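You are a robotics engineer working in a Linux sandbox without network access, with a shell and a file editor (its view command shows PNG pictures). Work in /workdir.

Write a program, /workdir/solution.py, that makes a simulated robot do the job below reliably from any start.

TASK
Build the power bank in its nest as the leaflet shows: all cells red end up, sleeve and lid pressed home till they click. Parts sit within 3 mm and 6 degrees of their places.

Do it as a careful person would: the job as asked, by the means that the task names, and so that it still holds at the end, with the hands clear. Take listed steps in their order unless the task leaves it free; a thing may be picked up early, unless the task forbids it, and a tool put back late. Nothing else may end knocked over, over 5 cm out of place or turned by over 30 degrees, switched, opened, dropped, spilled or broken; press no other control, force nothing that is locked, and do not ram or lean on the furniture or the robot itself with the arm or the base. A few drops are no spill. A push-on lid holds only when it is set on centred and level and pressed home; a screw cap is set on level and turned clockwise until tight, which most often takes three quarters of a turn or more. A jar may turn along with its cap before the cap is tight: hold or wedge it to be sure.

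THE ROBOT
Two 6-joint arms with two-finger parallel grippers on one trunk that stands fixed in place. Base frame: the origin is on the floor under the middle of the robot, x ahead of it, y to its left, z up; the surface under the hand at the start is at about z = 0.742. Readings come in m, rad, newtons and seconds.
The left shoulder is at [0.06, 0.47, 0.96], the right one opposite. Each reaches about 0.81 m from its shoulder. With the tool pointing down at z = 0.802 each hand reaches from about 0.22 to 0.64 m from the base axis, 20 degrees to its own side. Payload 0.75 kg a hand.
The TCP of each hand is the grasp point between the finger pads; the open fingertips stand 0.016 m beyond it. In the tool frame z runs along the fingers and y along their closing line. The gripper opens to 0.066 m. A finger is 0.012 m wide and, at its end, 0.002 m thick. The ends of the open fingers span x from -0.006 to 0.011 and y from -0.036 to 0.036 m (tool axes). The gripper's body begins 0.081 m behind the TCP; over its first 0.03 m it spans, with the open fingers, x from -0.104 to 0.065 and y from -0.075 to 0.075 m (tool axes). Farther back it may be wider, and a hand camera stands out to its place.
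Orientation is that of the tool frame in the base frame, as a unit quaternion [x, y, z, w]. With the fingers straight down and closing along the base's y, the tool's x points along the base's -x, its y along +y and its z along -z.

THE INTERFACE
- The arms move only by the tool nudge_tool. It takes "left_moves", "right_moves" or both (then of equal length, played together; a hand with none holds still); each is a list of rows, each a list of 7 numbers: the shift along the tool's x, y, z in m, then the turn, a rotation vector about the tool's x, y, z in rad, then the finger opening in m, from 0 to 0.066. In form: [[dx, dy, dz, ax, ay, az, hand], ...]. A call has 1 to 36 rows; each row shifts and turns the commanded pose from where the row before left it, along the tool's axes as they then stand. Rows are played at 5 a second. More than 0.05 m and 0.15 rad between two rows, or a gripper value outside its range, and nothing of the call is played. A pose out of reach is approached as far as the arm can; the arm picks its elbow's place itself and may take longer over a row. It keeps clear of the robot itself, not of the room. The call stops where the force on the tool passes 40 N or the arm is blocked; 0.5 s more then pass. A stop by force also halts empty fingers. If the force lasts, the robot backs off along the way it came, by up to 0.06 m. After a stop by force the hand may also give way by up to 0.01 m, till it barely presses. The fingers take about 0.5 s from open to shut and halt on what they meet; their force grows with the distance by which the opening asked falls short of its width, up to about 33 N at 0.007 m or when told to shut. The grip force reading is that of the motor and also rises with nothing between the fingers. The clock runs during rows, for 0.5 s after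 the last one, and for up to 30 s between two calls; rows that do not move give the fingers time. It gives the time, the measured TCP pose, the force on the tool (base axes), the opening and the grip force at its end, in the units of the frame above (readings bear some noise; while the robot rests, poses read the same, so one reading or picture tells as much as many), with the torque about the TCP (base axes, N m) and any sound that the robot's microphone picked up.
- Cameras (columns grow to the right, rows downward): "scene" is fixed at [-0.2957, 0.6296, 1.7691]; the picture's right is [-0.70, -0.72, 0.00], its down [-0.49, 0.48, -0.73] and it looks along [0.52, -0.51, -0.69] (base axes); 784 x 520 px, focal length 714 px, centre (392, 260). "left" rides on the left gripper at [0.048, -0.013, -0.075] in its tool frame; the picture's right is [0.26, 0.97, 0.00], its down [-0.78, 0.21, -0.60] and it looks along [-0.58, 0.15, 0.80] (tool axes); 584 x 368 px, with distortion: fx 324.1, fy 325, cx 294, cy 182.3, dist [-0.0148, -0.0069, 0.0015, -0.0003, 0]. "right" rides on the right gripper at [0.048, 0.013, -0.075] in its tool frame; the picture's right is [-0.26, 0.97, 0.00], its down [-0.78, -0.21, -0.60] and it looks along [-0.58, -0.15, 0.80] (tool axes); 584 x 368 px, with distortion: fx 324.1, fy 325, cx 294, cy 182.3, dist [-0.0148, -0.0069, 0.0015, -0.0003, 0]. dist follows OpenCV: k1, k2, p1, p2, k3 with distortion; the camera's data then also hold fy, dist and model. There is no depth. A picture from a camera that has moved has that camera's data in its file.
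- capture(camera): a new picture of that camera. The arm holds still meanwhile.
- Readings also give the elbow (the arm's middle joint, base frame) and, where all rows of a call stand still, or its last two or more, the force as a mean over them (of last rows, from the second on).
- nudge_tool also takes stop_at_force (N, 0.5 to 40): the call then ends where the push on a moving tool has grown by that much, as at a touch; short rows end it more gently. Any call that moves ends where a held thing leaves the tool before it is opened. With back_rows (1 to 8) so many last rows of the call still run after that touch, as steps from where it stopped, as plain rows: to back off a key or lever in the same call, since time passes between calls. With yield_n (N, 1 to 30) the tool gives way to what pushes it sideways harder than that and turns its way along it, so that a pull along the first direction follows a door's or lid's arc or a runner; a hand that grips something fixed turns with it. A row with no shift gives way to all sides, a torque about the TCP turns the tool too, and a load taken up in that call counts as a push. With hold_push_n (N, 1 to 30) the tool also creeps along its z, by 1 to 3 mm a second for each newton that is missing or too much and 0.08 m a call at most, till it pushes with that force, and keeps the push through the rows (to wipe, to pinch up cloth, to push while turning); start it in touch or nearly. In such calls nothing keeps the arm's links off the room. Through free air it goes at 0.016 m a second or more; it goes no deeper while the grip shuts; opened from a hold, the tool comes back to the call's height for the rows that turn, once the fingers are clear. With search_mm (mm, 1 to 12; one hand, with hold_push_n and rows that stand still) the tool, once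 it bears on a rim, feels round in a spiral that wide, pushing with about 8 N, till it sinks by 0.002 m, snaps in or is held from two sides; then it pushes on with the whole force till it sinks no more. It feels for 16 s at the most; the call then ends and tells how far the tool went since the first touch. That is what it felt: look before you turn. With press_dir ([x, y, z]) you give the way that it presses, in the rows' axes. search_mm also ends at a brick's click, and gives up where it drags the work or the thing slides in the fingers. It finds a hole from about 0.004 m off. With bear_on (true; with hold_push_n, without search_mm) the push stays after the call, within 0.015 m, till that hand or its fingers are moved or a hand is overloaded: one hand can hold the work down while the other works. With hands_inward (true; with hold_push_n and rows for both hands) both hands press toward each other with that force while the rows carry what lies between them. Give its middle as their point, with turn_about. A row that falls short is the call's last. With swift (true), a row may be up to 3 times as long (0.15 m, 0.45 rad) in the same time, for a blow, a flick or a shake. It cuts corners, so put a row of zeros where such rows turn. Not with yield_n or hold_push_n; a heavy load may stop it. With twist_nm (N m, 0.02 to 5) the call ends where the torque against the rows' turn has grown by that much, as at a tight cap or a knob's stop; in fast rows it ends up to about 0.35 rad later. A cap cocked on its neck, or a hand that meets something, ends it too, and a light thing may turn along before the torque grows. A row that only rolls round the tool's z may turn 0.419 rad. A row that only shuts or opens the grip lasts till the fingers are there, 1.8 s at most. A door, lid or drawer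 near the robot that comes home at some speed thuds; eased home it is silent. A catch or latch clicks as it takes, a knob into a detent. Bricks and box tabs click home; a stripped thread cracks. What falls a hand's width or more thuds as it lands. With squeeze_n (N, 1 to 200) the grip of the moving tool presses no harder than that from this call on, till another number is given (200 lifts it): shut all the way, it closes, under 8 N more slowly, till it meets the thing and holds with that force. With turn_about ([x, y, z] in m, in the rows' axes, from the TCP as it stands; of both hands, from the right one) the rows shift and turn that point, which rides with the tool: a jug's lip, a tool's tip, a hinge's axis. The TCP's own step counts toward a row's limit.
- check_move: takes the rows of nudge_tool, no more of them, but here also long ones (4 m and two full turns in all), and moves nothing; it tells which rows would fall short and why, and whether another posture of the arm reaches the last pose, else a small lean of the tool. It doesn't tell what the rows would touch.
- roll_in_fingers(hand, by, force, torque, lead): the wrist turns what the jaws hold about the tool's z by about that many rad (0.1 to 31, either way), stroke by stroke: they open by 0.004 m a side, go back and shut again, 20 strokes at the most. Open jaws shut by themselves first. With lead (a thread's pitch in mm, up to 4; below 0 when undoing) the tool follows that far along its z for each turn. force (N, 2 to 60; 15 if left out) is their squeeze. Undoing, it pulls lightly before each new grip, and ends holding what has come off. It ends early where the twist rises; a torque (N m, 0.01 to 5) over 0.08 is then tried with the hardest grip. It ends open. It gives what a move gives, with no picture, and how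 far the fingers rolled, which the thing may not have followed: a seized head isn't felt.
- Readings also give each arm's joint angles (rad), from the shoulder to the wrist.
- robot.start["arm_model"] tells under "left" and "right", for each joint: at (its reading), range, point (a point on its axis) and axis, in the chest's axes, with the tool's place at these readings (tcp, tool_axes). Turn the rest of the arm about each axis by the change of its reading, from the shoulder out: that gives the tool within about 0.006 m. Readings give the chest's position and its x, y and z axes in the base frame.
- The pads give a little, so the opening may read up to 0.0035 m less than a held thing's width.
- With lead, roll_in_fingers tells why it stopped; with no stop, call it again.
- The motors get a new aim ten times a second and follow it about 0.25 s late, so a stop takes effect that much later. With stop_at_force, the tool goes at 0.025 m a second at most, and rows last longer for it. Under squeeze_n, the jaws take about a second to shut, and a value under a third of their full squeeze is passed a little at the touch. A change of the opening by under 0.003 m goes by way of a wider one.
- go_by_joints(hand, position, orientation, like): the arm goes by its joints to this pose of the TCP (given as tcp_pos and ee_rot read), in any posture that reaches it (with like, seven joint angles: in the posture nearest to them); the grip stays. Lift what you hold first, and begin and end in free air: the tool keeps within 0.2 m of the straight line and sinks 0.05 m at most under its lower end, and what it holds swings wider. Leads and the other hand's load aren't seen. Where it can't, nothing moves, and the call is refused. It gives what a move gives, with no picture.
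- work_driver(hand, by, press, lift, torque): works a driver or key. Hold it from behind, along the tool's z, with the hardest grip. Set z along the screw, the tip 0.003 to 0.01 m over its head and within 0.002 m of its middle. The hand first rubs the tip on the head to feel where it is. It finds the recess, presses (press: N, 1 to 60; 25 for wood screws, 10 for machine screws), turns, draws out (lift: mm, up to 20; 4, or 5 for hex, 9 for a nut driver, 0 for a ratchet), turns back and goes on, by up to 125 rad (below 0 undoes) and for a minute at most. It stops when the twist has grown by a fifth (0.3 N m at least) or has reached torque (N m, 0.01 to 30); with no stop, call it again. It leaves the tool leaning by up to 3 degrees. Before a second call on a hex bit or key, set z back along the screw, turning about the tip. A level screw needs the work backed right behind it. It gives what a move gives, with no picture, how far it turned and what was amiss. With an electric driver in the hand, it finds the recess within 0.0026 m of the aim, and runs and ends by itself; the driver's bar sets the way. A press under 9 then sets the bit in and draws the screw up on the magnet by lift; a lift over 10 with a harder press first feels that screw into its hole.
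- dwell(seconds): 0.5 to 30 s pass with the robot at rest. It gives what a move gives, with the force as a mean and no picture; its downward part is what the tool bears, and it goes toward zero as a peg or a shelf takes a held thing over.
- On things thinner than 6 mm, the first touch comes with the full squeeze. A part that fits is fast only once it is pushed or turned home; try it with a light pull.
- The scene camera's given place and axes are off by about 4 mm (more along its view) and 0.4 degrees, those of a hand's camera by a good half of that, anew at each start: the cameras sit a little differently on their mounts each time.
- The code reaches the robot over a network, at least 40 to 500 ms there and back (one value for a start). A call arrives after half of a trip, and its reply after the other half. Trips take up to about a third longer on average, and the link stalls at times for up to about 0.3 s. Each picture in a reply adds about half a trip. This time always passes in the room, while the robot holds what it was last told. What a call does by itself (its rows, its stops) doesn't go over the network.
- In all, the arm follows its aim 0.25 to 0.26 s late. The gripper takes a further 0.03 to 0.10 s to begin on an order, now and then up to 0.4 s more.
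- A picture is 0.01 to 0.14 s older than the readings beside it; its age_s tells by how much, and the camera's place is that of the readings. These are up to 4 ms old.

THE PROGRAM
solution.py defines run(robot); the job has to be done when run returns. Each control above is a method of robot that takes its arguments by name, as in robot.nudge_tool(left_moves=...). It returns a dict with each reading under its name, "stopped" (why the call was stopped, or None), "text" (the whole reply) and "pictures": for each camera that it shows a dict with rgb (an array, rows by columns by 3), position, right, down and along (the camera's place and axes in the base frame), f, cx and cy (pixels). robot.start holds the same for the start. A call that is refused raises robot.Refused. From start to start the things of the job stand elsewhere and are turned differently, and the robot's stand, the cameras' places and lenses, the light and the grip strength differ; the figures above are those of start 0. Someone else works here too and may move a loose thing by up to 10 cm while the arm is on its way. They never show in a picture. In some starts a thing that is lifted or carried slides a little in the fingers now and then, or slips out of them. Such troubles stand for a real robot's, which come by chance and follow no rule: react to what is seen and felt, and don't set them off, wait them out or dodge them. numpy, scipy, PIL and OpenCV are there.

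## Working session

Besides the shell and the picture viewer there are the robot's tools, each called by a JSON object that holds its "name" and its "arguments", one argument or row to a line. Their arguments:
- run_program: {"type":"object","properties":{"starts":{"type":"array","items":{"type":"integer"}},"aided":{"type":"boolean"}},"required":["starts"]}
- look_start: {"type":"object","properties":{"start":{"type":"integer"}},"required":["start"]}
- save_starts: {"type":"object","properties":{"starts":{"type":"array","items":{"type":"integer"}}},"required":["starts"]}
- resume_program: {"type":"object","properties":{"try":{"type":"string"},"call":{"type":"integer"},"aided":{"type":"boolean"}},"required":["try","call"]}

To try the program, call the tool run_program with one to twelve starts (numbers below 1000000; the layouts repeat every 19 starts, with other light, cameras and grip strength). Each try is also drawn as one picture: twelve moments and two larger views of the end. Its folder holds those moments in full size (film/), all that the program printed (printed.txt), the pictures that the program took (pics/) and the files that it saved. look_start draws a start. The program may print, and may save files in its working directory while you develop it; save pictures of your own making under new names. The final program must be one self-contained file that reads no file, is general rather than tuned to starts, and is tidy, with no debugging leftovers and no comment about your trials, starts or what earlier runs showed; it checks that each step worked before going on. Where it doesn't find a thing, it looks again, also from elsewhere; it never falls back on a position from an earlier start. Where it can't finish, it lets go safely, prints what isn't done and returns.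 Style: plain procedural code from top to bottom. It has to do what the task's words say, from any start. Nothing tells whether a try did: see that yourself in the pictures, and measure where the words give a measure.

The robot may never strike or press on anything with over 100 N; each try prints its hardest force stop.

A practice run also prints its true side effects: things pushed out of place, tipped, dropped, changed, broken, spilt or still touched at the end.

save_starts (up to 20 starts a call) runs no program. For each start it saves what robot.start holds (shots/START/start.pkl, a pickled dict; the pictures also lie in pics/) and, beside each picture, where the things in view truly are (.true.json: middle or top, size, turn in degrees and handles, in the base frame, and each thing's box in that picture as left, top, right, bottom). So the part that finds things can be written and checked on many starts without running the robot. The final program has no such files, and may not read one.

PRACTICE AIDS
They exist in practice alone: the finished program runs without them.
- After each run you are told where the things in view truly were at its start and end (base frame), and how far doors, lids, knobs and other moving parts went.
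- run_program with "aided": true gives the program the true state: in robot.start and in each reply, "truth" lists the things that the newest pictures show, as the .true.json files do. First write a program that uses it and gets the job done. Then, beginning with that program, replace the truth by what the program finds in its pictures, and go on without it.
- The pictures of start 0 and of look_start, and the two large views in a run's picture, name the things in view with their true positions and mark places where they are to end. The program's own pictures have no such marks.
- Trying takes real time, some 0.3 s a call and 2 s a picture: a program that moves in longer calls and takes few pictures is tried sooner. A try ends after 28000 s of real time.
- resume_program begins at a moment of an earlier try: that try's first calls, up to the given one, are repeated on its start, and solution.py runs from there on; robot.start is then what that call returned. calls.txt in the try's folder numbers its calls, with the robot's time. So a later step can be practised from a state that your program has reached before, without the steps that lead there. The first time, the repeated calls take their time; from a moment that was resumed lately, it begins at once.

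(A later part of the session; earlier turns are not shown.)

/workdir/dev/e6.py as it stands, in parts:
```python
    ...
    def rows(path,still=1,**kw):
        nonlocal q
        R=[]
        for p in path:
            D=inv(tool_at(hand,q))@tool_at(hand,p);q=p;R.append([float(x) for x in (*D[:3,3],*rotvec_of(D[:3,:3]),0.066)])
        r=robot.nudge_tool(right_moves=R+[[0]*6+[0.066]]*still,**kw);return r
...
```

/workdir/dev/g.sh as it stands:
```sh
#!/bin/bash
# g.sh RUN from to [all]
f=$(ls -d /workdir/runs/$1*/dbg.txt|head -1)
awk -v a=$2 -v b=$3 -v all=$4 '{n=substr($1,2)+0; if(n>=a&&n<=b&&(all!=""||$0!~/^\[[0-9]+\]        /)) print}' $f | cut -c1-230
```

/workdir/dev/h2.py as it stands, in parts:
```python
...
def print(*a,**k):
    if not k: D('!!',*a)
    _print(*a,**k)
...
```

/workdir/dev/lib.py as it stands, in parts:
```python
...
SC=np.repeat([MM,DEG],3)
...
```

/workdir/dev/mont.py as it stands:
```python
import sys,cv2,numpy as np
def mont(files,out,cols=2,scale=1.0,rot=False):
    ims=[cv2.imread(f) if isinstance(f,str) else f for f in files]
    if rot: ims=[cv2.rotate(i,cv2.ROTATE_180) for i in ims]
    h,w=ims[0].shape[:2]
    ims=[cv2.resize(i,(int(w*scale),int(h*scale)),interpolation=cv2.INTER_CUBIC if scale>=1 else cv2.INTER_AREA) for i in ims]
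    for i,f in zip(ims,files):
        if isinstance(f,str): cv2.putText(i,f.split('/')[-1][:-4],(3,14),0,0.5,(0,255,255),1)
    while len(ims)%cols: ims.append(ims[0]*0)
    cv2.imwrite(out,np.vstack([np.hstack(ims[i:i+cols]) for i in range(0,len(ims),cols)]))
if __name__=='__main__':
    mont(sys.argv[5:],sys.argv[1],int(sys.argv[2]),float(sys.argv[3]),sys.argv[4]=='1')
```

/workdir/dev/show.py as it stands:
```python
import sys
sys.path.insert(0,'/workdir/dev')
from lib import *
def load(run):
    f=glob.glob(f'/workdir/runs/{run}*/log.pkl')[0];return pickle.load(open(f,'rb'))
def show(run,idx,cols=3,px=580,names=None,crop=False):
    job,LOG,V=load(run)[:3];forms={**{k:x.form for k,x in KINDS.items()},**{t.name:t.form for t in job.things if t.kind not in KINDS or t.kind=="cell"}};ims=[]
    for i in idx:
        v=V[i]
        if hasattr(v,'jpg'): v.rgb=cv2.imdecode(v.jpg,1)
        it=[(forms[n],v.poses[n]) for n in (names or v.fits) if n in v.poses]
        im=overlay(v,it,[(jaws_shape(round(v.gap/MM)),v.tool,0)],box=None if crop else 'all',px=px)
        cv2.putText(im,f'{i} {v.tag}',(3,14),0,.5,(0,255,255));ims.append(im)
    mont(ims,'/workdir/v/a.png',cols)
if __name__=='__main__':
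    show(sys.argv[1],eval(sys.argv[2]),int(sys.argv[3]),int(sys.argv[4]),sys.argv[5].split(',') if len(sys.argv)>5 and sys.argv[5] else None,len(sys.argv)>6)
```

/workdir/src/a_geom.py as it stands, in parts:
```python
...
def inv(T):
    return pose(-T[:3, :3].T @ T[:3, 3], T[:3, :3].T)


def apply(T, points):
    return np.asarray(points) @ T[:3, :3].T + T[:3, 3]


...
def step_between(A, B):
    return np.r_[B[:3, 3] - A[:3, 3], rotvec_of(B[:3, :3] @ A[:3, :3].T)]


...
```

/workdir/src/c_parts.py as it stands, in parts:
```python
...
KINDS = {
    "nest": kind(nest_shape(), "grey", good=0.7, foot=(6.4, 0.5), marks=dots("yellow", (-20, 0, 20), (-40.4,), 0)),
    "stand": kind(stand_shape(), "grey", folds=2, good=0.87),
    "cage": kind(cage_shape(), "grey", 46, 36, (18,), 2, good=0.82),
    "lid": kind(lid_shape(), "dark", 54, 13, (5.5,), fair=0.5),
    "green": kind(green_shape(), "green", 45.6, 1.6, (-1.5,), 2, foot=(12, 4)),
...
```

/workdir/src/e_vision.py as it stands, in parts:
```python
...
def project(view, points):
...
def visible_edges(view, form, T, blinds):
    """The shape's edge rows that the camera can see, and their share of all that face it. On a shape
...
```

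```bash
cd /workdir; dev/g.sh 077_start148 30 560 | cut -c1-190 | grep -v "  way\|face" | head -130
```

```text
[30]   look7r: nest 0.85/1.0/2.6 stand 0.99/0.9/2.1 cage 0.96/1.0/2.3 lid 0.97/0.9/2.4 blue 0.93/0.5/3.0 sleeve 0.86/1.0/2.2 cell 1 0.75/0.8/2.1 cell 2 0.79/0.8/2.2 cell 4 0.87/1.0/2.5 cell 
[33]   look8r: nest? 1.00/0.1/0.8 lid 0.95/1.0/0.9 green 0.94/1.0/2.4 blue 0.76/1.0/2.7 red 0.86/1.0/2.2
[36]   look9r: lid 0.94/1.0/1.2 green 0.92/0.9/1.1 blue 0.85/1.0/1.4 red 0.87/1.0/1.5 sleeve? 1.00/0.1/1.0
[36]   FOUND button at 394.2 -168.5 746.6 yaw -4 tilt 0
[39]   look10r: nest 0.95/0.4/0.6 green 0.95/1.0/0.8 blue 0.91/1.0/0.7 red 0.89/1.0/0.7 cell 4 0.94/0.2/0.6
[42]   look11r: nest 0.88/0.9/0.3 stand 0.99/0.3/0.2 cage? 0.96/0.1/0.2 green 0.94/1.0/0.2 blue 0.86/1.0/0.2 red 0.85/1.0/0.2 sleeve? 0.95/0.1/0.2 cell 4 0.89/1.0/0.2
[45]   look12r: nest? 1.00/0.1/0.4 lid 0.90/0.8/0.4 green 0.97/1.0/0.5 blue 0.93/0.5/0.8 sleeve? 0.94/0.1/0.4 button 0.74/1.0/1.1
[49]   look13l: nest 0.92/0.6/0.8 cage 0.95/0.9/0.6 lid 0.95/0.4/0.9 sleeve 0.64/1.0/0.9 cell 4 0.87/0.7/0.7 cell 6 0.84/0.3/0.8 button 0.75/1.0/0.8
[53]   look14r: nest 0.88/0.8/0.3 stand 0.99/0.9/0.3 cage 0.95/0.9/0.2 green 0.96/0.3/0.4 sleeve 0.85/1.0/0.3 cell 1 0.76/0.8/0.3 cell 2 0.82/0.8/0.3 cell 3 0.72/0.9/0.5 cell 5 0.73/0.8/0.4 
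[57]   look15l: cage 0.97/1.0/0.3 sleeve 0.65/0.5/0.3 cell 6 0.85/1.0/0.4
[60]   look16l: cell 3? 0.81/0.1/0.0 cell 5 0.77/0.3/0.1
[60]   FOUND cap at 388.5 364.2 747.2 yaw -11 tilt 0
[63]   look17l: nest 0.75/0.5/1.5 stand 1.00/0.2/1.5 cage 0.73/0.8/1.0 lid 0.63/0.6/1.5 green 0.69/0.5/1.8 blue 0.64/0.9/1.9 red? 0.49/0.9/2.1 sleeve 0.76/0.8/1.1 cap 0.58/1.0/1.1 cell 3 0.6
[63] == cell 4 at 502.7 -30.9 780.5 yaw 17 tilt 1 right final False t 125
[67]   look18r: nest 0.98/0.2/0.4 cell 4 0.92/0.6/0.8
[70]   look19r: nest 0.94/0.3/0.1 cell 4 0.94/0.9/0.7
[77]   look20r: 
[77]     load 0.73/0.9 True
[77]   held -2.6 0.6 -1.6 -0.1 -2.4 -0.4 gap 0.0172
[80]   look21r: 
[80]     load 0.74/0.9 True
[83]   look22r: 
[83]   SWUNG 1.9 0.3 1.3 -0.9 3.0 0.3
[83]     load 0.81/0.9 True
[87]   at 0.4 -0.1 -1.1 0.1 -1.5 0.1 lift 0.0 p 0.7
[94]   look23r: cell 4 0.93/0.8/2.0
[94] == cap at 386.9 363.3 747.2 yaw -11 tilt 1 left final True t 167
[98]   look24l: stand? 0.98/0.1/0.2 cap 0.72/1.0/2.5 cell 5 0.87/0.2/0.2
[101]   look25l: stand? 0.99/0.1/0.1 cap 0.66/0.7/0.0
[108]   look26l: 
[108]     load 0.64/0.6 True
[108]   held 0.5 0.3 -1.1 -0.6 -0.4 -0.5 gap 0.0529
[111]   look27l: nest 0.97/0.3/0.2
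[111]   SWUNG -3.3 0.0 0.3 0.2 -4.7 0.1
[111]     load 0.66/0.6 True
[114]   look28l: nest 0.90/0.3/0.1
[114]     load 0.68/0.6 True
[120]     load 0.65/0.6 True
[120]   look29l: cap 0.65/0.6/0.1 nest 0.89/0.4/0.1
[135]   look30l: nest 0.91/0.3/0.0
[135]     load 0.68/0.6 True
[142]     load 0.67/0.6 True
[142]   look31l: cap 0.67/0.6/0.1 nest 0.86/0.4/0.0
[158]   look32l: nest 0.90/0.4/0.0
[158]     load 0.66/0.6 True
[166]     load 0.65/0.6 True
[166]   look33l: cap 0.65/0.6/0.0 nest 0.88/0.4/0.0
[185]   look34l: nest 0.91/0.3/0.0
[185]     load 0.65/0.6 True
[190]     load 0.67/0.6 True
[190]   look35l: cap 0.67/0.6/0.1 nest 0.89/0.4/0.0
[203]   look36l: nest 0.90/0.4/0.0
[203]     load 0.67/0.6 True
[208]     load 0.69/0.6 True
[208]   look37l: cap 0.69/0.6/0.0 nest 0.88/0.4/0.0
[222]   look38l: nest 0.91/0.4/0.0
[222]     load 0.67/0.6 True
[230]     load 0.70/0.6 True
[230]   look39l: cap 0.70/0.6/0.0 nest 0.88/0.4/0.0
[247] !! Setback: the cap does not go into its place.
[247] == cap at 493.9 -53.1 784.2 yaw 90 tilt 1 left final False t 307
[250]   look40l: 
[250]     load 0.59/0.6 True
[253]   look41l: 
[253]     load 0.58/0.6 True
[260]   at 0.7 -0.1 2.4 -0.7 -0.1 -0.3 lift 0.002 p 6.4
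[265]   LOSE cap at 389.0 365.2 747.6 yaw -11 tilt 0
[268]   look42l: stand 0.98/0.4/0.8 cell 1 0.83/0.8/0.5 cell 2 0.87/0.3/0.0 cell 3 0.86/1.0/0.5 cell 5 0.86/0.5/1.1
[271]   look43l: stand? 1.00/0.1/0.0 cell 5? 0.95/0.1/0.0
[271]   FOUND cap at 389.8 366.8 748.1 yaw -11 tilt 0
[274]   look44l: stand? 0.99/0.0/0.0 cap 0.67/1.0/0.3
[274] == cap at 389.5 366.8 748.1 yaw -11 tilt 1 left final True t 341
[277]   look45l: stand? 0.96/0.1/0.2 cap 0.68/0.9/1.5 cell 5 0.85/0.2/0.5
[280]   look46l: stand? 0.97/0.1/0.1 cap 0.61/0.7/0.3
[288]   look47l: 
[288]     load 0.64/0.6 True
[288]   held 2.2 0.2 -1.4 -0.6 0.3 -0.6 gap 0.0529
[291]   look48l: nest 0.97/0.3/0.0
[291]     load 0.71/0.6 True
[294]   look49l: nest 0.90/0.4/0.0
[294]     load 0.70/0.6 True
[300]     load 0.67/0.6 True
[300]   look50l: cap 0.67/0.6/0.0 nest 0.86/0.4/0.0
[325]   look51l: nest 0.92/0.3/0.0
[325]     load 0.67/0.6 True
[329]     load 0.67/0.6 True
[329]   look52l: cap 0.67/0.6/0.0 nest 0.89/0.3/0.0
[348]   look53l: nest 0.91/0.4/0.0
[348]     load 0.67/0.6 True
[354]     load 0.59/0.6 True
[354]   look54l: cap 0.59/0.6/0.1 nest 0.86/0.4/0.0
[378]   look55l: nest 0.93/0.4/0.0
[378]     load 0.69/0.6 True
[389]     load 0.68/0.6 True
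[389]   look56l: cap 0.68/0.6/0.1 nest 0.86/0.3/0.0
[410]   look57l: nest 0.92/0.3/0.0
[410]     load 0.70/0.6 True
[415]     load 0.65/0.6 True
[415]   look58l: cap 0.65/0.6/0.0 nest 0.93/0.4/0.0
[441]   look59l: nest 0.91/0.3/0.0
[441]     load 0.69/0.6 True
[451]     load 0.73/0.6 True
[451]   look60l: cap 0.73/0.6/0.0 nest 0.89/0.4/0.0
[466] !! Setback: the cap does not go into its place.
[466] == cap at 502.9 -46.3 784.2 yaw 90 tilt 0 left final True t 511
[469]   look61l: nest 0.97/0.3/0.0
[469]   SWUNG 0.9 -0.0 0.4 0.2 0.5 0.2
[469]     load 0.71/0.6 True
[472]   look62l: nest 0.91/0.3/0.0
[472]     load 0.70/0.6 True
[477]     load 0.68/0.6 True
[477]   look63l: cap 0.68/0.6/0.0 nest 0.87/0.4/0.0
[491]   look64l: nest 0.91/0.3/0.0
[491]     load 0.68/0.6 True
[495]     load 0.71/0.6 True
[495]   look65l: cap 0.71/0.6/0.1 nest 0.87/0.3/0.0
[516]   look66l: nest 0.90/0.3/0.0
[516]     load 0.70/0.6 True
[520]     load 0.68/0.6 True
[520]   look67l: cap 0.68/0.6/0.0 nest 0.91/0.4/0.0
[536]   look68l: nest 0.90/0.3/0.0
[536]     load 0.73/0.6 True
[542]     load 0.71/0.6 True
[542]   look69l: cap 0.71/0.6/0.0 nest 0.89/0.4/0.0
[557]   look70l: nest 0.91/0.3/0.0
[557]     load 0.72/0.6 True
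```

```bash
cd /workdir; dev/g.sh 077_start148 114 160 all | cut -c1-150; dev/g.sh 077_start148 300 326 all | cut -c1-150;  python dev/show.py 077_start148 "[25,26,28,29,31,50]" 3 520
```

```text
[114]   look28l: nest 0.90/0.3/0.1
[114]     load 0.68/0.6 True
[114]        2.0 -3.5 -16.9 p -7.8 s 0.0 F -0.4 0.3 -32.8
[115]        -2.5 -0.3 -18.8 p -6.1 s 4.7 F -2.5 -3.5 -20.6
[116]        -1.7 0.2 -15.1 p -5.1 s 2.8 F -2.8 -6.6 -10.0
[117]        -2.0 0.4 -12.9 p -4.6 s 0.0 F -4.2 -10.3 -1.6
[118]        -1.1 -0.2 -11.1 p -6.3 s 2.1 F -5.3 -15.5 3.4
[120]     load 0.65/0.6 True
[120]   look29l: cap 0.65/0.6/0.1 nest 0.89/0.4/0.1
[120]        0.5 -0.1 -9.2 p -6.4 s 2.8 F -5.4 -10.7 -8.0
[121]        -0.1 0.5 -7.4 p -5.2 s 2.5 F -4.1 -10.9 -1.9
[122]        -0.4 0.8 -6.1 p -4.1 s 0.0 F -3.8 -9.9 -1.2
[123]        -0.3 0.7 -5.9 p -4.3 s 2.5 F -3.4 -12.6 3.7
[124]        -0.6 1.0 -5.4 p -2.4 s 0.0 F -2.9 -10.6 5.7
[125]        0.3 -0.3 -3.5 p -4.3 s 2.5  1.0 -13.0 4.0
[126]        -0.1 -0.5 -3.0 p -2.3 s 2.5  -0.1 -7.3 -1.6
[127]        -0.2 -0.4 -2.6 p -0.3 s 2.5  -2.5 -2.4 -5.0
[128]        -0.4 -0.4 -2.6 p 2.1 s 1.9  -3.9 1.9 -6.1
[129]        -0.8 -0.1 -2.4 p 3.8 s 0.2  -4.7 4.7 -6.5
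[130]        -0.9 -0.1 -2.5 p 4.0 s -0.0  -5.7 3.3 -3.4
[131]        -0.9 0.0 -2.5 p 4.0 s -0.0  -6.3 1.3 0.6
[135]   look30l: nest 0.91/0.3/0.0
[135]     load 0.68/0.6 True
[135]        3.4 -2.8 -16.9 p -8.6 s 0.0 F 1.0 3.8 -47.3
[136]        2.4 -1.8 -17.7 p -7.7 s 0.0 F 2.2 0.9 -37.7
[137]        2.4 -1.8 -17.6 p -7.8 s 0.0 F 2.4 0.7 -37.6
[138]        0.9 -1.1 -18.4 p -6.9 s 4.5 F 2.8 -3.6 -24.6
[139]        0.4 -0.9 -14.3 p -6.5 s 2.5 F 2.0 -3.3 -23.2
[140]        -0.0 -0.6 -12.2 p -6.1 s 2.5 F -2.3 -2.8 -22.5
[142]     load 0.67/0.6 True
[142]   look31l: cap 0.67/0.6/0.1 nest 0.86/0.4/0.0
[142]        0.3 -1.0 -9.1 p -6.8 s 2.8 F -4.1 -2.1 -27.2
[143]        -0.3 0.1 -5.6 p -7.4 s 2.5 F -3.2 -7.2 -17.1
[144]        -0.6 0.1 -4.2 p -6.3 s 2.5 F -3.3 -6.0 -15.6
[145]        -1.9 0.3 -4.2 p -3.8 s 0.0 F -4.7 -4.5 -11.3
[146]        -2.7 0.6 -4.2 p -4.0 s 0.0 F -5.9 -9.5 -2.8
[147]        -2.4 0.7 -4.0 p -4.4 s 0.0 F -7.9 -15.0 4.3
[148]        -1.1 -0.4 -3.5 p -5.0 s 2.5  -9.1 -16.8 4.8
[149]        -1.0 -0.5 -3.5 p -2.5 s 2.5  -8.7 -10.6 0.6
[150]        -1.0 -0.5 -3.4 p -0.1 s 2.5  -8.7 -6.4 0.4
[151]        -1.1 -0.5 -3.4 p 2.4 s 1.6  -8.8 -2.7 1.8
[152]        -1.1 -0.5 -3.3 p 3.8 s 0.2  -9.5 -0.4 0.6
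[153]        -1.1 -0.5 -3.4 p 4.1 s -0.1  -9.5 -1.4 3.8
[154]        -1.0 -0.5 -3.4 p 3.9 s 0.1  -9.5 -3.0 6.1
[158]   look32l: nest 0.90/0.4/0.0
[158]     load 0.66/0.6 True
[158]        2.8 -0.8 -17.2 p -7.1 s 0.0 F 2.8 -7.7 -18.2
[159]        -1.1 1.6 -18.0 p -6.3 s 4.2 F 5.0 -11.2 -7.3
[160]        -1.4 1.5 -17.5 p -2.6 s 4.0 F 4.9 -10.1 3.2
[300]     load 0.67/0.6 True
[300]   look50l: cap 0.67/0.6/0.0 nest 0.86/0.4/0.0
[300]        0.3 -0.8 -8.5 p -4.4 s 2.5 F 2.6 -14.7 6.8
[301]        -0.0 -0.9 -5.3 p -4.8 s 0.0 F -1.3 -13.6 4.7
[302]        0.4 -1.2 -4.3 p -5.8 s 0.0 F -3.3 -10.9 -3.9
[303]        0.1 -0.4 -4.0 p -6.2 s 2.5 F -3.5 -9.8 -8.4
[304]        -0.4 0.3 -3.7 p -4.1 s 2.5 F -3.6 -5.8 -10.5
[305]        -0.8 0.8 -3.7 p -1.7 s 0.0 F -4.3 -4.9 -5.0
[306]        -1.1 1.3 -3.8 p -1.7 s 0.0 F -3.9 -8.5 1.3
[307]        -1.8 1.4 -3.5 p -2.2 s 2.5  -4.5 -13.9 8.8
[308]        -2.0 1.4 -3.6 p 0.2 s 0.0 F -5.5 -12.3 11.6
[309]        -2.3 0.7 -3.9 p 0.2 s 0.0 F -6.1 -16.0 17.0
[310]        -2.6 -0.4 -3.8 p 0.1 s 0.0 F -8.0 -17.6 19.6
[311]        -2.0 -1.4 -4.7 p 0.9 s 0.0 F -12.2 -14.8 15.3
[312]        -1.8 -2.4 -4.8 p 1.1 s 0.0 F -15.5 -11.9 10.4
[313]        -1.6 -2.4 -4.8 p 1.1 s 0.0 F -17.3 -10.0 6.4
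[314]        -1.5 -2.4 -4.8 p 1.1 s 0.0 F -17.5 -7.9 2.3
[315]        -0.6 -2.2 -4.8 p 1.2 s 0.0 F -16.3 -5.7 -0.7
[316]        0.2 -2.3 -4.5 p 1.1 s 0.0 F -16.5 -3.0 -5.0
[317]        0.4 -1.6 -4.2 p 0.9 s 0.0 F -16.8 -0.7 -8.5
[318]        -0.1 -1.1 -4.4 p 1.1 s 2.5 F -18.0 -2.2 -3.9
[319]        -0.2 -0.8 -4.4 p 3.6 s 2.5 F -17.6 3.7 -7.2
[320]        -0.9 0.6 -4.5 p 6.0 s 2.0 F -17.4 5.3 -3.7
[321]        -1.2 1.0 -4.4 p 7.9 s 0.1 F -17.5 4.8 3.7
[325]   look51l: nest 0.92/0.3/0.0
[325]     load 0.67/0.6 True
[325]        0.1 -2.4 -16.7 p -7.7 s 0.0 F 1.1 -6.4 -21.8
[326]        -2.5 0.4 -17.5 p -7.0 s 0.0 F -4.5 -9.2 -14.6
```

View /workdir/v/a.png

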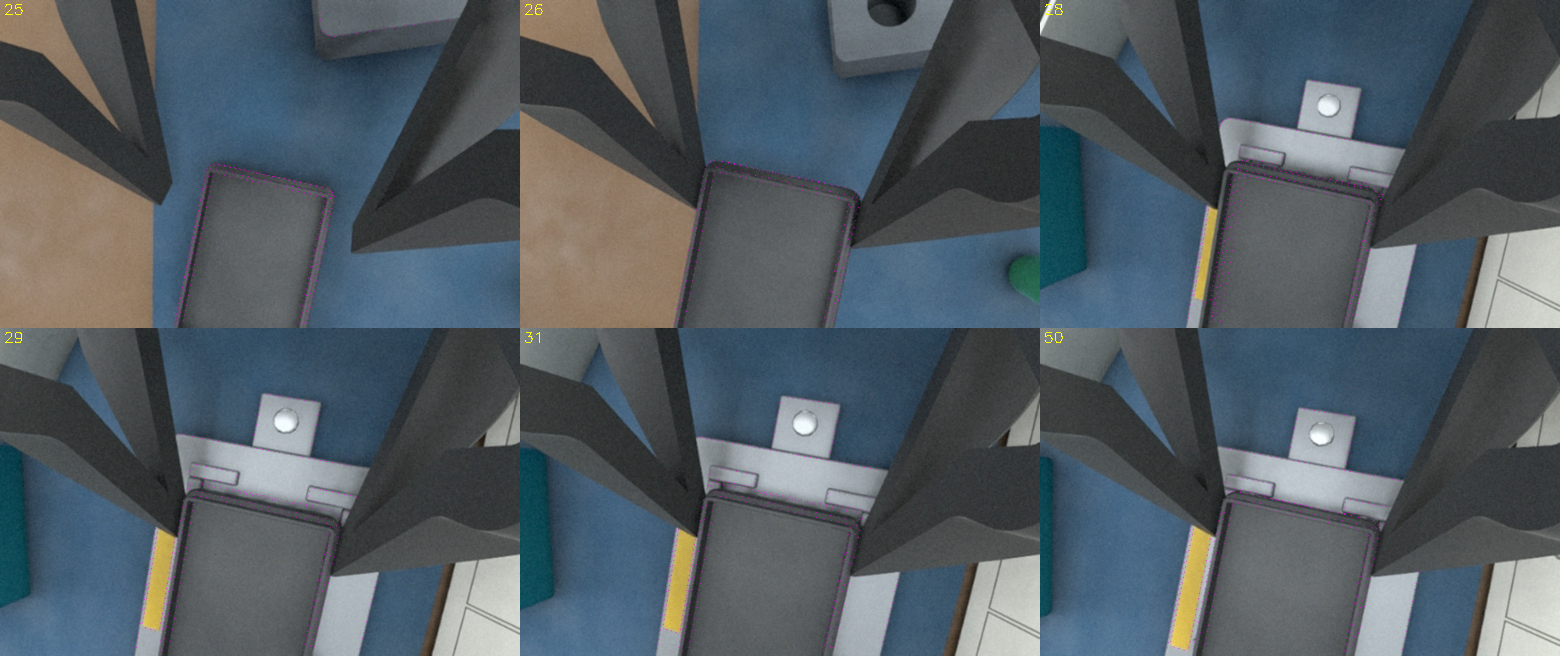

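```bash
cd /workdir; cat dev/show.py; cat > /tmp/z.py <<'P'
import sys;sys.path.insert(0,'/workdir/dev')
from lib import *
job,LOG,V=pickle.load(open('runs/077_start148/log.pkl','rb'))
ims=[]
for i in (25,26,28,29,50,52):
    v=V[i];v.rgb=cv2.imdecode(v.jpg,1);im=cv2.resize((255*(v.rgb[:,:,::-1]/255)**0.6).astype('u1'),None,fx=4,fy=4,interpolation=cv2.INTER_CUBIC)
    T=v.poses['cap'];rows,_=visible_edges(v,KINDS['cap'].form,T,[]);u=project(v,apply(T,rows[:,:3]))
    for p in u: cv2.circle(im,tuple(np.round(((p+.5)*4-.5)*8).astype(int)),9,(255,0,255),-1,cv2.LINE_AA,3)
    c=np.array([u[:,0].mean(),u[:,1].max()-60]);x0,y0=int((c[0]-97)*4),max(int((c[1]-50)*4),0)
    ims.append(im[y0:y0+500,x0:x0+780][::-1,::-1]);print(i,step_between(np.eye(4),inv(v.tool)@T)/SC)
cv2.imwrite('v/a.png',np.vstack([np.hstack(ims[k:k+2]) for k in (0,2,4)]))
P
python /tmp/z.py
```

```text
import sys
sys.path.insert(0,'/workdir/dev')
from lib import *
def load(run):
    f=glob.glob(f'/workdir/runs/{run}*/log.pkl')[0];return pickle.load(open(f,'rb'))
def show(run,idx,cols=3,px=580,names=None,crop=False):
    job,LOG,V=load(run)[:3];forms={**{k:x.form for k,x in KINDS.items()},**{t.name:t.form for t in job.things if t.kind not in KINDS or t.kind=="cell"}};ims=[]
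    for i in idx:
        v=V[i]
        if hasattr(v,'jpg'): v.rgb=cv2.imdecode(v.jpg,1)
        it=[(forms[n],v.poses[n]) for n in (names or v.fits) if n in v.poses]
        im=overlay(v,it,[(jaws_shape(round(v.gap/MM)),v.tool,0)],box=None if crop else 'all',px=px)
        cv2.putText(im,f'{i} {v.tag}',(3,14),0,.5,(0,255,255));ims.append(im)
    mont(ims,'/workdir/v/a.png',cols)
if __name__=='__main__':
    show(sys.argv[1],eval(sys.argv[2]),int(sys.argv[3]),int(sys.argv[4]),sys.argv[5].split(',') if len(sys.argv)>5 and sys.argv[5] else None,len(sys.argv)>6)
25 [  7.65  -0.18  52.01   0.01 143.92  -0.4 ]
26 [ 19.22   0.32  34.97   0.35 143.55  -0.92]
28 [ 13.47  -1.51  42.98   0.09 139.66   1.89]
29 [ 16.26  -0.01  35.04  -0.06 139.28   1.26]
50 [ 20.97   0.03  34.5    0.38 144.28   0.23]
52 [ 21.    -0.06  34.32   0.26 144.41   0.86]
```

View /workdir/v/a.png

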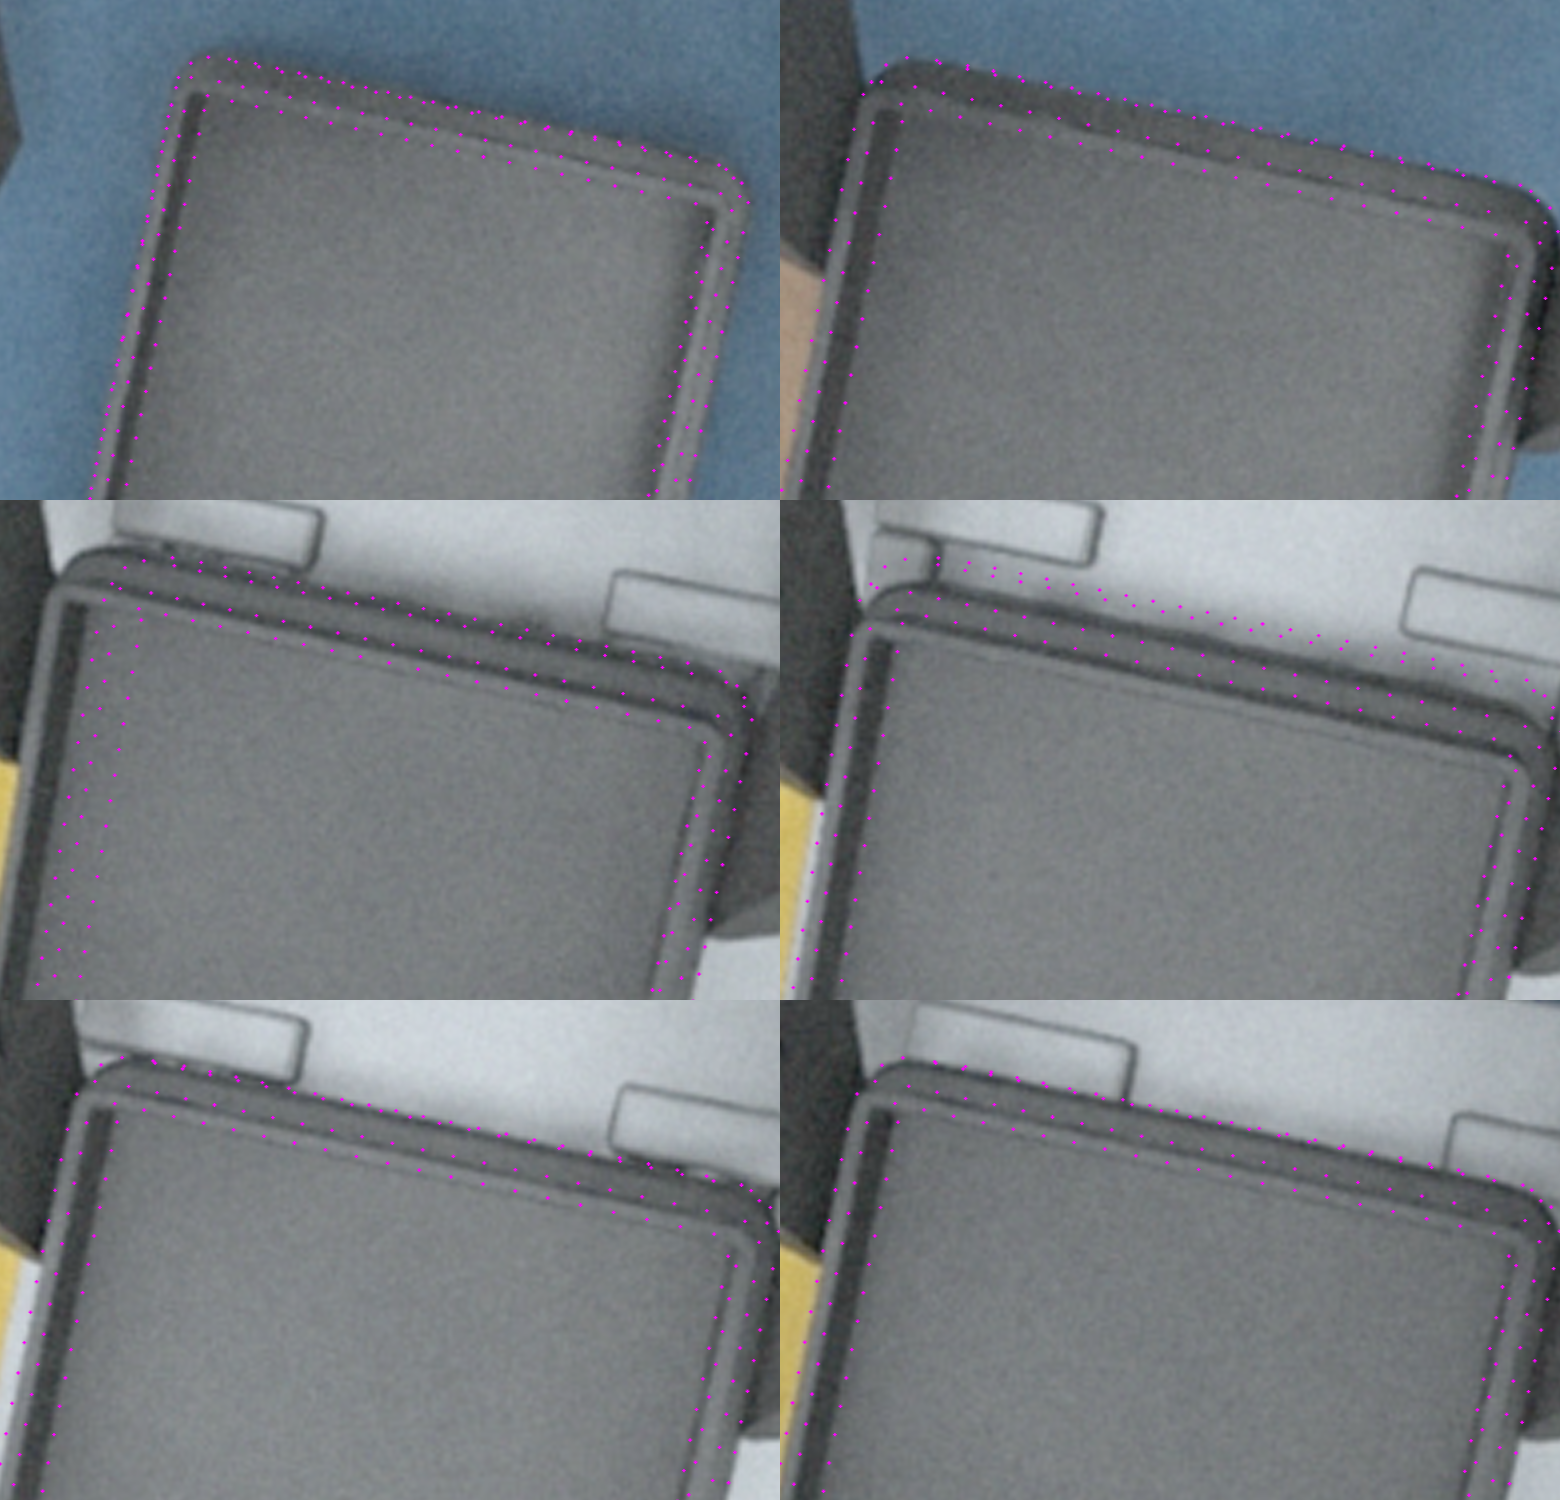

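```bash
cd /workdir; dev/g.sh 077_start148 326 466 all | grep -v "look\|load" | cut -c1-80 | awk 'NR%1==0' | paste - - | column -t | cut -c1-200 | head -70; dev/g.sh 077_start148 560 1330 | cut -c1-170 | grep -v "face\|look\|load" | head -90
```

```text
[597] !! Setback: the cap does not go into its place.
[597]   way cap held aside  left cost 1.4 final False tilt 36 camup True tip 24.8 -0.1 4.4 lift 0 to 400.0 340.0 742.0 t 0.2
[597] == cap at 498.4 -50.5 782.2 yaw 90 tilt 1 left final False t 620
[603]   SWUNG -0.1 0.2 0.3 -0.4 -0.2 -0.1
[613]   at 3.6 -0.8 0.1 0.4 -1.4 -0.8 lift 0.0 p 7.4
[620]   way cap  seat  left cost 10.0 final True tilt 44 camup False tip 16.0 -0.0 5.9 lift 0 to 502.5 -47.9 748.4 t 0.2
[620] == cap at 402.9 339.8 747.6 yaw 90 tilt 1 left final True t 644
[635]   held -0.3 0.4 -1.1 -0.6 0.1 -0.1 gap 0.0529
[635]   way cap held seat  left cost 7.3 final True tilt 44 camup False tip 15.5 0.3 4.9 lift 0 to 503.3 -47.7 748.4 t 0.1
[638]   SWUNG 3.0 0.1 6.2 0.1 18.8 -0.1
[641]   SWUNG 5.9 -0.1 6.6 0.1 3.8 -0.3
[655]   at 1.9 0.6 1.7 2.2 0.2 0.9 lift 0.0 p 4.0
[662]   sits False 3.8 4.6 0.7 6.0 0.3 6.1
[666]   sits False 3.8 13.5 1.1 3.3 0.1 6.9
[670]   sits False 2.1 14.7 2.8 4.2 0.2 7.5
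[673] !! Setback: the cap does not sit in its place.
[676]   way cap  seat  right cost 6.0 final True tilt 20 camup True tip 0.0 0.0 4.2 lift 0 to 503.2 -47.7 748.4 t 0.2
[676] == cap at 504.6 -33.7 758.7 yaw -83 tilt 3 right final True t 732
[690]   held -0.4 -0.0 -0.5 -0.5 0.7 -0.4 gap 0.053
[690]   way cap held seat  right cost 3.8 final True tilt 19 camup True tip -0.6 0.0 3.9 lift 0 to 503.2 -47.6 748.4 t 0.2
[709]   at 0.5 0.3 -0.5 0.4 -0.3 -0.0 lift 0.0 p 0.7
[716]   sits False 0.6 0.6 0.5 2.2 -1.5 -0.1
[716]   sits True 0.5 0.5 0.1 0.7 -0.3 -0.0
[716]   way green  seat  right cost 5.6 final True tilt 21 camup True tip 0.0 0.0 0.2 lift 13 to 503.7 -47.2 756.3 t 1.0
[716] == green at 520.0 -219.2 755.5 yaw 91 tilt 0 right final True t 774
[731]   held 3.1 -0.1 -3.5 0.5 -0.0 0.2 gap 0.0445
[731]   way green held seat  right cost 5.7 final True tilt 21 camup True tip -1.7 -0.1 -4.1 lift 13 to 503.7 -47.1 756.3 t 0.2
[749]   at 0.6 -0.7 11.2 -0.3 0.5 0.3 lift 0.013000000000000001 p -4.8
[765] !! Setback: the green does not sit in its place.
[768]   LOSE green at 503.7 -47.1 757.1 yaw -89 tilt 1
[791] !! Setback: no way is found to take the green to its place.
[846]   FOUND green at 432.2 -46.4 753.6 yaw 82 tilt 168
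[858]   LOSE cap at 503.6 -46.8 755.0 yaw -89 tilt 1
[858] == KNOCKED
[867]   FOUND cap at 494.6 -45.6 771.6 yaw 91 tilt 89
[870]   way green  aside  None t 2.5
[870]   way cap  seat  left cost 7.7 final False tilt 55 camup True tip 28.5 -16.2 6.5 lift 2 to 404.4 340.0 760.1 t 1.0
[870] == cap at 493.2 -47.6 773.7 yaw 91 tilt 90 left final False t 1062
[886]    STOP stopped in row 7 (left hand): the held thing left the tool; the commanded pose is now the measured one | t: 1089.5 left_tcp_pos: [0.4868, -0.0122, 0.8418] l
[886] !! Setback: the left arm did not get there (stopped in row 7 (left hand): the held thing left the tool; the commanded pose is now the measured one).
[891]   LOSE cap at 503.0 -47.1 757.3 yaw -89 tilt 0
[891]   FOUND cap at 541.5 -38.4 754.2 yaw -100 tilt 164
[895]   way green  aside  None t 3.0
[895]   way cap  seat  None t 1.6
[895]   way cap  seat  None t 1.6
[895]   way cap  seat free None t 1.4
[895] == slide cap at 541.3 -39.4 755.0 yaw -99 tilt 166 [[-13.0, -22.0], [-13.0, -22.0], [-13.0, -22.0], [-13.0, -22.0], [-13.0, -22.0], [-13.0, -22.0]]
[982]   LOSE cap at 541.9 -38.5 754.2 yaw -100 tilt 166
[982] !! Setback: no way is found to take the cap to its place.
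[1007]   FOUND cap at 501.1 -72.2 768.5 yaw 116 tilt 91
[1013]   way green  aside  None t 2.6
[1013]   way cap  seat  left cost 7.8 final False tilt 55 camup True tip 28.5 16.2 6.5 lift 2 to 395.6 340.0 760.1 t 1.1
[1013] == cap at 498.6 -75.6 769.6 yaw 115 tilt 91 left final False t 1300
[1020] !! Setback: the cap is not where it was.
[1024]   way green  aside  None t 2.5
[1024]   way cap  seat  left cost 8.8 final False tilt 55 camup True tip 22.8 16.5 6.5 lift 2 to 395.6 340.0 760.1 t 1.1
[1024] == cap at 501.4 -76.8 768.9 yaw 115 tilt 95 left final False t 1329
[1042]   SWUNG -8.6 -0.1 0.7 -2.8 -12.5 -0.7
[1042]   held -7.9 -0.1 0.5 -2.8 -11.0 -0.7 gap 0.0116
[1042]   way cap held aside  left cost 6.6 final False tilt 54 camup True tip 20.1 17.6 5.2 lift 2 to 394.7 340.0 764.1 t 1.1
[1052]   at 0.0 -0.8 1.8 0.7 -0.4 -0.4 lift 0.002 p -3.7
[1057]   LOSE cap at 400.0 339.1 767.9 yaw 90 tilt 55
[1060]   FOUND cap at 396.6 334.5 750.6 yaw -103 tilt 175
[1066]   LOSE cap at 396.5 334.6 753.0 yaw -104 tilt 174
[1084]   LOSE sleeve at 357.5 -55.5 780.6 yaw 102 tilt 1
[1088]   FOUND sleeve at 358.9 -55.7 780.6 yaw 103 tilt 0
[1125]   FOUND cap at 396.7 335.9 748.0 yaw -103 tilt 180
[1128]   way green  aside  None t 2.3
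[1128]   way cap  seat  left cost 15.0 final False tilt 84 camup False tip -22.8 0.0 8.3 lift 28 to 400.0 345.9 776.7 t 0.8
[1128] == cap at 393.6 337.0 748.4 yaw -103 tilt 179 left final False t 1554
[1131] !! Setback: the cap is not where it was.
[1134]   LOSE cap at 393.6 337.0 748.4 yaw -103 tilt 179
[1137]   FOUND cap at 435.9 399.8 748.5 yaw -102 tilt 179
[1140]   way green  aside  None t 2.3
[1140]   way cap  seat  left cost 16.4 final False tilt 72 camup True tip -28.3 0.0 6.5 lift 42 to 400.0 346.0 777.3 t 0.8
[1140] == cap at 435.6 399.1 748.3 yaw -102 tilt 179 left final False t 1583
[1157]   held 2.1 -0.1 1.0 0.2 5.3 -0.2 gap 0.0529
[1157]   way cap held aside  left cost 13.9 final False tilt 66 camup True tip -26.8 -0.2 6.9 lift 42 to 400.0 346.0 777.3 t 0.7
[1163]   SWUNG 3.7 -0.0 1.9 -0.3 16.6 0.4
[1168]   at 0.8 0.1 41.7 -16.1 -0.3 -0.1 lift 0.042 p -1.3
[1173]   LOSE cap at 400.8 341.0 781.3 yaw -90 tilt 52
[1176]   FOUND cap at 427.6 397.5 747.6 yaw 99 tilt 0
[1179]   way green  aside  None t 2.3
[1179]   way cap  seat  left cost 11.1 final True tilt 40 camup False tip 24.0 -0.0 5.6 lift 0 to 503.0 -46.9 747.4 t 0.2
[1179] == cap at 428.3 397.3 747.9 yaw 99 tilt 0 left final True t 1643
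[1193]   SWUNG 12.4 0.0 8.6 -0.6 22.7 0.7
[1193]   held 12.3 -0.2 8.5 -0.8 22.5 0.5 gap 0.0529
[1193]   way cap held seat  None t 0.1
[1208]   at -0.4 -0.2 -0.9 0.2 0.3 -0.0 lift 0.0 p -7.0
[1215]   sits True -0.5 1.6 0.3 0.6 0.7 -0.5bash: column: command not found
```

```bash
cd /workdir; dev/g.sh 077_start148 716 770 all | cut -c1-150;  dev/g.sh 077_start148 1215 1420 | cut -c1-170 | grep -v "face\|look\|load"
```

```text
[716]   look93r: nest 0.95/0.7/0.0 cap 0.66/1.0/0.9
[716]   sits False 0.6 0.6 0.5 2.2 -1.5 -0.1
[716]   sits True 0.5 0.5 0.1 0.7 -0.3 -0.0
[716]   way green  seat  right cost 5.6 final True tilt 21 camup True tip 0.0 0.0 0.2 lift 13 to 503.7 -47.2 756.3 t 1.0
[716] == green at 520.0 -219.2 755.5 yaw 91 tilt 0 right final True t 774
[719]   look94r: lid 1.00/0.3/0.1 green 0.88/1.0/1.4 blue 0.97/1.0/0.2 button 0.92/1.0/0.1
[722]   look95r: lid? 1.00/0.1/0.1 green 0.91/1.0/0.2 blue 0.96/0.6/0.1
[722]        0.7 1.4 -15.0 p -0.1 s 7.5 F -1.5 -5.2 0.5
[723]        1.0 1.1 -6.7 p -0.9 s 3.4 F 3.5 -4.3 -5.2
[724]        2.3 0.3 -1.6 p -2.6 s 0.0 F 3.1 -2.6 -15.7
[725]        2.6 0.1 -0.4 p -3.8 s 0.0 F -2.5 -1.5 -23.1
[726]        -2.8 -0.3 -1.0 p -3.3 s 0.0 F -0.8 -3.7 -17.0
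[727]        -2.9 -0.2 -0.9 p -3.4 s 0.0 F 2.7 -9.1 -6.4
[731]   look96r: 
[731]     load 0.95/0.8 True
[731]   held 3.1 -0.1 -3.5 0.5 -0.0 0.2 gap 0.0445
[731]   way green held seat  right cost 5.7 final True tilt 21 camup True tip -1.7 -0.1 -4.1 lift 13 to 503.7 -47.1 756.3 t 0.2
[734]   look97r: nest 1.00/0.2/0.0
[734]     load 0.88/0.8 True
[737]   look98r: nest 0.89/0.3/0.0 cap? 0.65/0.1/0.0
[737]     load 0.89/0.8 True
[737]        0.5 1.2 -19.6 p -3.8 s 2.5 F -2.7 -8.8 -5.0
[738]        1.7 1.3 -15.5 p -5.3 s -0.0 F 2.1 -7.5 -13.2
[739]        0.4 -0.1 -16.5 p -4.3 s 1.0 F 1.9 -5.1 -14.9
[741]     load 0.91/0.8 True
[741]   look99r: green 0.91/0.8/0.0 nest 0.88/0.4/0.0 cap? 0.74/0.0/0.0
[741]        -0.6 -0.5 -15.6 p -4.1 s 2.5 F 1.4 -7.3 -9.4
[743]     load 0.91/0.8 True
[743]   look100r: green 0.91/0.8/0.0 nest 0.88/0.4/0.0 cap? 0.67/0.1/0.0
[743]        -0.1 -0.2 -13.6 p -3.4 s 1.1 F 1.4 -7.9 -5.2
[744]        -0.0 -1.1 -13.3 p -2.7 s 0.0 F 1.1 -6.5 -6.8
[745]        0.2 -1.2 -12.9 p -3.0 s 0.0 F -3.0 -9.3 -2.1
[746]        -0.5 -0.3 -12.8 p -3.1 s 0.0 F -3.4 -12.2 3.3
[747]        -0.5 -0.2 -12.5 p -3.4 s 0.0 F -3.2 -14.3 6.3
[748]        -0.4 -0.1 -12.3 p -3.6 s -0.0 F -2.8 -16.7 10.4
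[749]   at 0.6 -0.7 11.2 -0.3 0.5 0.3 lift 0.013000000000000001 p -4.8
[755]   look101r: nest 0.78/0.7/0.0 cap? 0.26/0.9/0.0 green? 0.29/1.0/0.0
[758]   face 503.7 -47.1 757.9 green left
[759]   look102l: nest 0.73/0.7/0.0 cap? 0.19/0.8/0.0 green? 0.33/0.6/0.0
[762]   face 503.7 -47.1 757.9 green right
[763]   look103r: nest 0.79/0.7/0.0 cap? 0.13/0.9/0.0 green? 0.32/0.9/0.0
[765]   face 503.7 -47.1 757.9 green right
[765] !! Setback: the green does not sit in its place.
[767]   face 503.7 -47.1 757.1 green right
[768]   look104r: nest 0.71/0.7/0.0 green? 0.33/0.9/0.0
[768]   LOSE green at 503.7 -47.1 757.1 yaw -89 tilt 1
[770]   face 430.0 -50.0 747.0 None right
[1215]   sits True -0.5 1.6 0.3 0.6 0.7 -0.5
[1215]   way green  seat  None t 2.5
[1215]   way green  seat  None t 2.6
[1215]   way green  seat free left cost 19.8 final False tilt 77 camup False tip 24.3 0.3 -1.7 lift 28 to 400.0 340.8 774.2 t 1.7
[1215]   way cage  aside  left cost 1.4 final False tilt 8 camup False tip 0.0 -0.0 18.7 lift 0 to 400.0 340.0 742.0 t 0.3
[1215] == cage at 366.1 51.4 781.5 yaw 159 tilt 0 left final False t 1690
[1235]   held -0.2 -0.1 -0.7 0.3 0.1 0.2 gap 0.0447
[1235]   way cage held aside  left cost 0.5 final False tilt 8 camup False tip 0.2 -0.0 18.0 lift 0 to 400.0 340.0 742.0 t 0.1
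[1250]   at 3.2 -0.9 0.4 -0.3 -1.8 -0.0 lift 0.0 p 8.2
[1257]   way green  seat  left cost 21.9 final False tilt 77 camup False tip 24.3 0.3 -1.7 lift 28 to 419.2 130.0 774.2 t 2.0
[1257] == green at 434.7 -47.6 745.0 yaw 84 tilt 173 left final False t 1744
[1270]   held 1.6 -0.5 -0.1 -0.0 0.2 0.0 gap 0.0445
[1270]   way green held aside  left cost 13.5 final False tilt 77 camup False tip 25.7 -0.3 -0.9 lift 28 to 419.2 120.0 774.2 t 0.8
[1281]   at 0.0 0.9 26.8 -0.3 -0.0 0.3 lift 0.028 p -4.5
[1286]   LOSE green at 420.0 121.0 774.5 yaw 179 tilt 73
[1289]   FOUND green at 394.3 100.9 742.2 yaw 1 tilt 0
[1292]   way green  seat  left cost 9.7 final True tilt 44 camup False tip -8.0 0.0 1.9 lift 13 to 502.6 -47.5 755.0 t 0.3
[1292] == green at 394.6 101.0 742.2 yaw 1 tilt 0 left final True t 1798
[1308]    STOP stopped in row 1 (left hand): the force on the tool passed its limit at 40 N (the readings are from after the stop); the commanded pose is now the measured
[1308] !! Setback: the left arm did not get there (stopped in row 1 (left hand): the force on the tool passed its limit at 40 N (the readings are from after the stop); th
[1311]    STOP stopped in row 5 (left hand): the held thing left the tool; the commanded pose is now the measured one | t: 1818.9 left_tcp_pos: [0.3719, 0.0979, 0.8263] l
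[1311] !! Setback: the left arm did not get there (stopped in row 5 (left hand): the held thing left the tool; the commanded pose is now the measured one).
[1319]   way green  seat  left cost 10.9 final True tilt 40 camup False tip -16.0 0.0 1.6 lift 13 to 503.1 -47.0 755.1 t 0.2
[1319] == green at 404.1 110.7 741.6 yaw -11 tilt 0 left final True t 1835
[1341]   held 2.6 -0.0 1.6 0.3 1.6 0.1 gap 0.0445
[1341]   way green held seat  left cost 6.7 final True tilt 41 camup False tip -15.1 -0.0 4.1 lift 10 to 503.1 -47.0 755.1 t 0.2
[1357]   at -0.7 -0.3 7.8 0.2 -0.2 0.1 lift 0.0095 p -7.9
[1363]   sits True 0.5 0.5 -0.2 -0.2 -0.1 -0.3
[1363]   way cage  seat  left cost 7.1 final True tilt 40 camup True tip -8.0 0.0 21.1 lift 0 to 502.9 -47.4 756.4 t 0.2
[1363] == cage at 401.6 339.1 781.8 yaw -90 tilt 0 left final True t 1889
[1383]   held 1.9 -0.1 -0.2 0.5 0.5 0.1 gap 0.0452
[1383]   way cage held seat  left cost 5.5 final True tilt 39 camup True tip -9.2 0.0 19.8 lift 0 to 502.9 -47.4 756.4 t 0.2
[1412]   at 0.8 -1.3 1.3 -1.3 -0.2 -0.5 lift 0.0 p 4.0
[1419]   sits True 0.4 -0.6 1.0 -0.6 -0.0 -0.8
[1419]   way cell 1  seat  left cost 6.0 final True tilt 30 camup False tip 1.4 1.4 52.5 lift 10 to 491.9 -25.8 758.1 t 0.7
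[1419]   way cell 2  seat  left cost 6.2 final True tilt 30 camup False tip 1.9 0.5 52.5 lift 10 to 491.9 -25.8 758.1 t 0.7
[1419]   way cell 3  seat  left cost 5.9 final True tilt 30 camup False tip 1.7 1.0 52.5 lift 10 to 491.9 -25.8 758.1 t 0.6
[1419]   way cell 4  seat  right cost 4.0 final True tilt 20 camup False tip 1.2 -0.7 52.2 lift 10 to 492.9 -69.8 758.3 t 0.6
[1419]   way cell 5  seat  left cost 5.8 final True tilt 30 camup False tip -1.4 -1.4 52.5 lift 10 to 491.9 -25.8 758.1 t 0.6
[1419]   way cell 6  seat  right cost 5.6 final True tilt 20 camup False tip 0.7 1.2 52.2 lift 10 to 492.9 -69.8 758.3 t 0.7
[1419] == cell 4 at 390.6 -390.5 772.5 yaw -180 tilt 0 right final True t 1948
```

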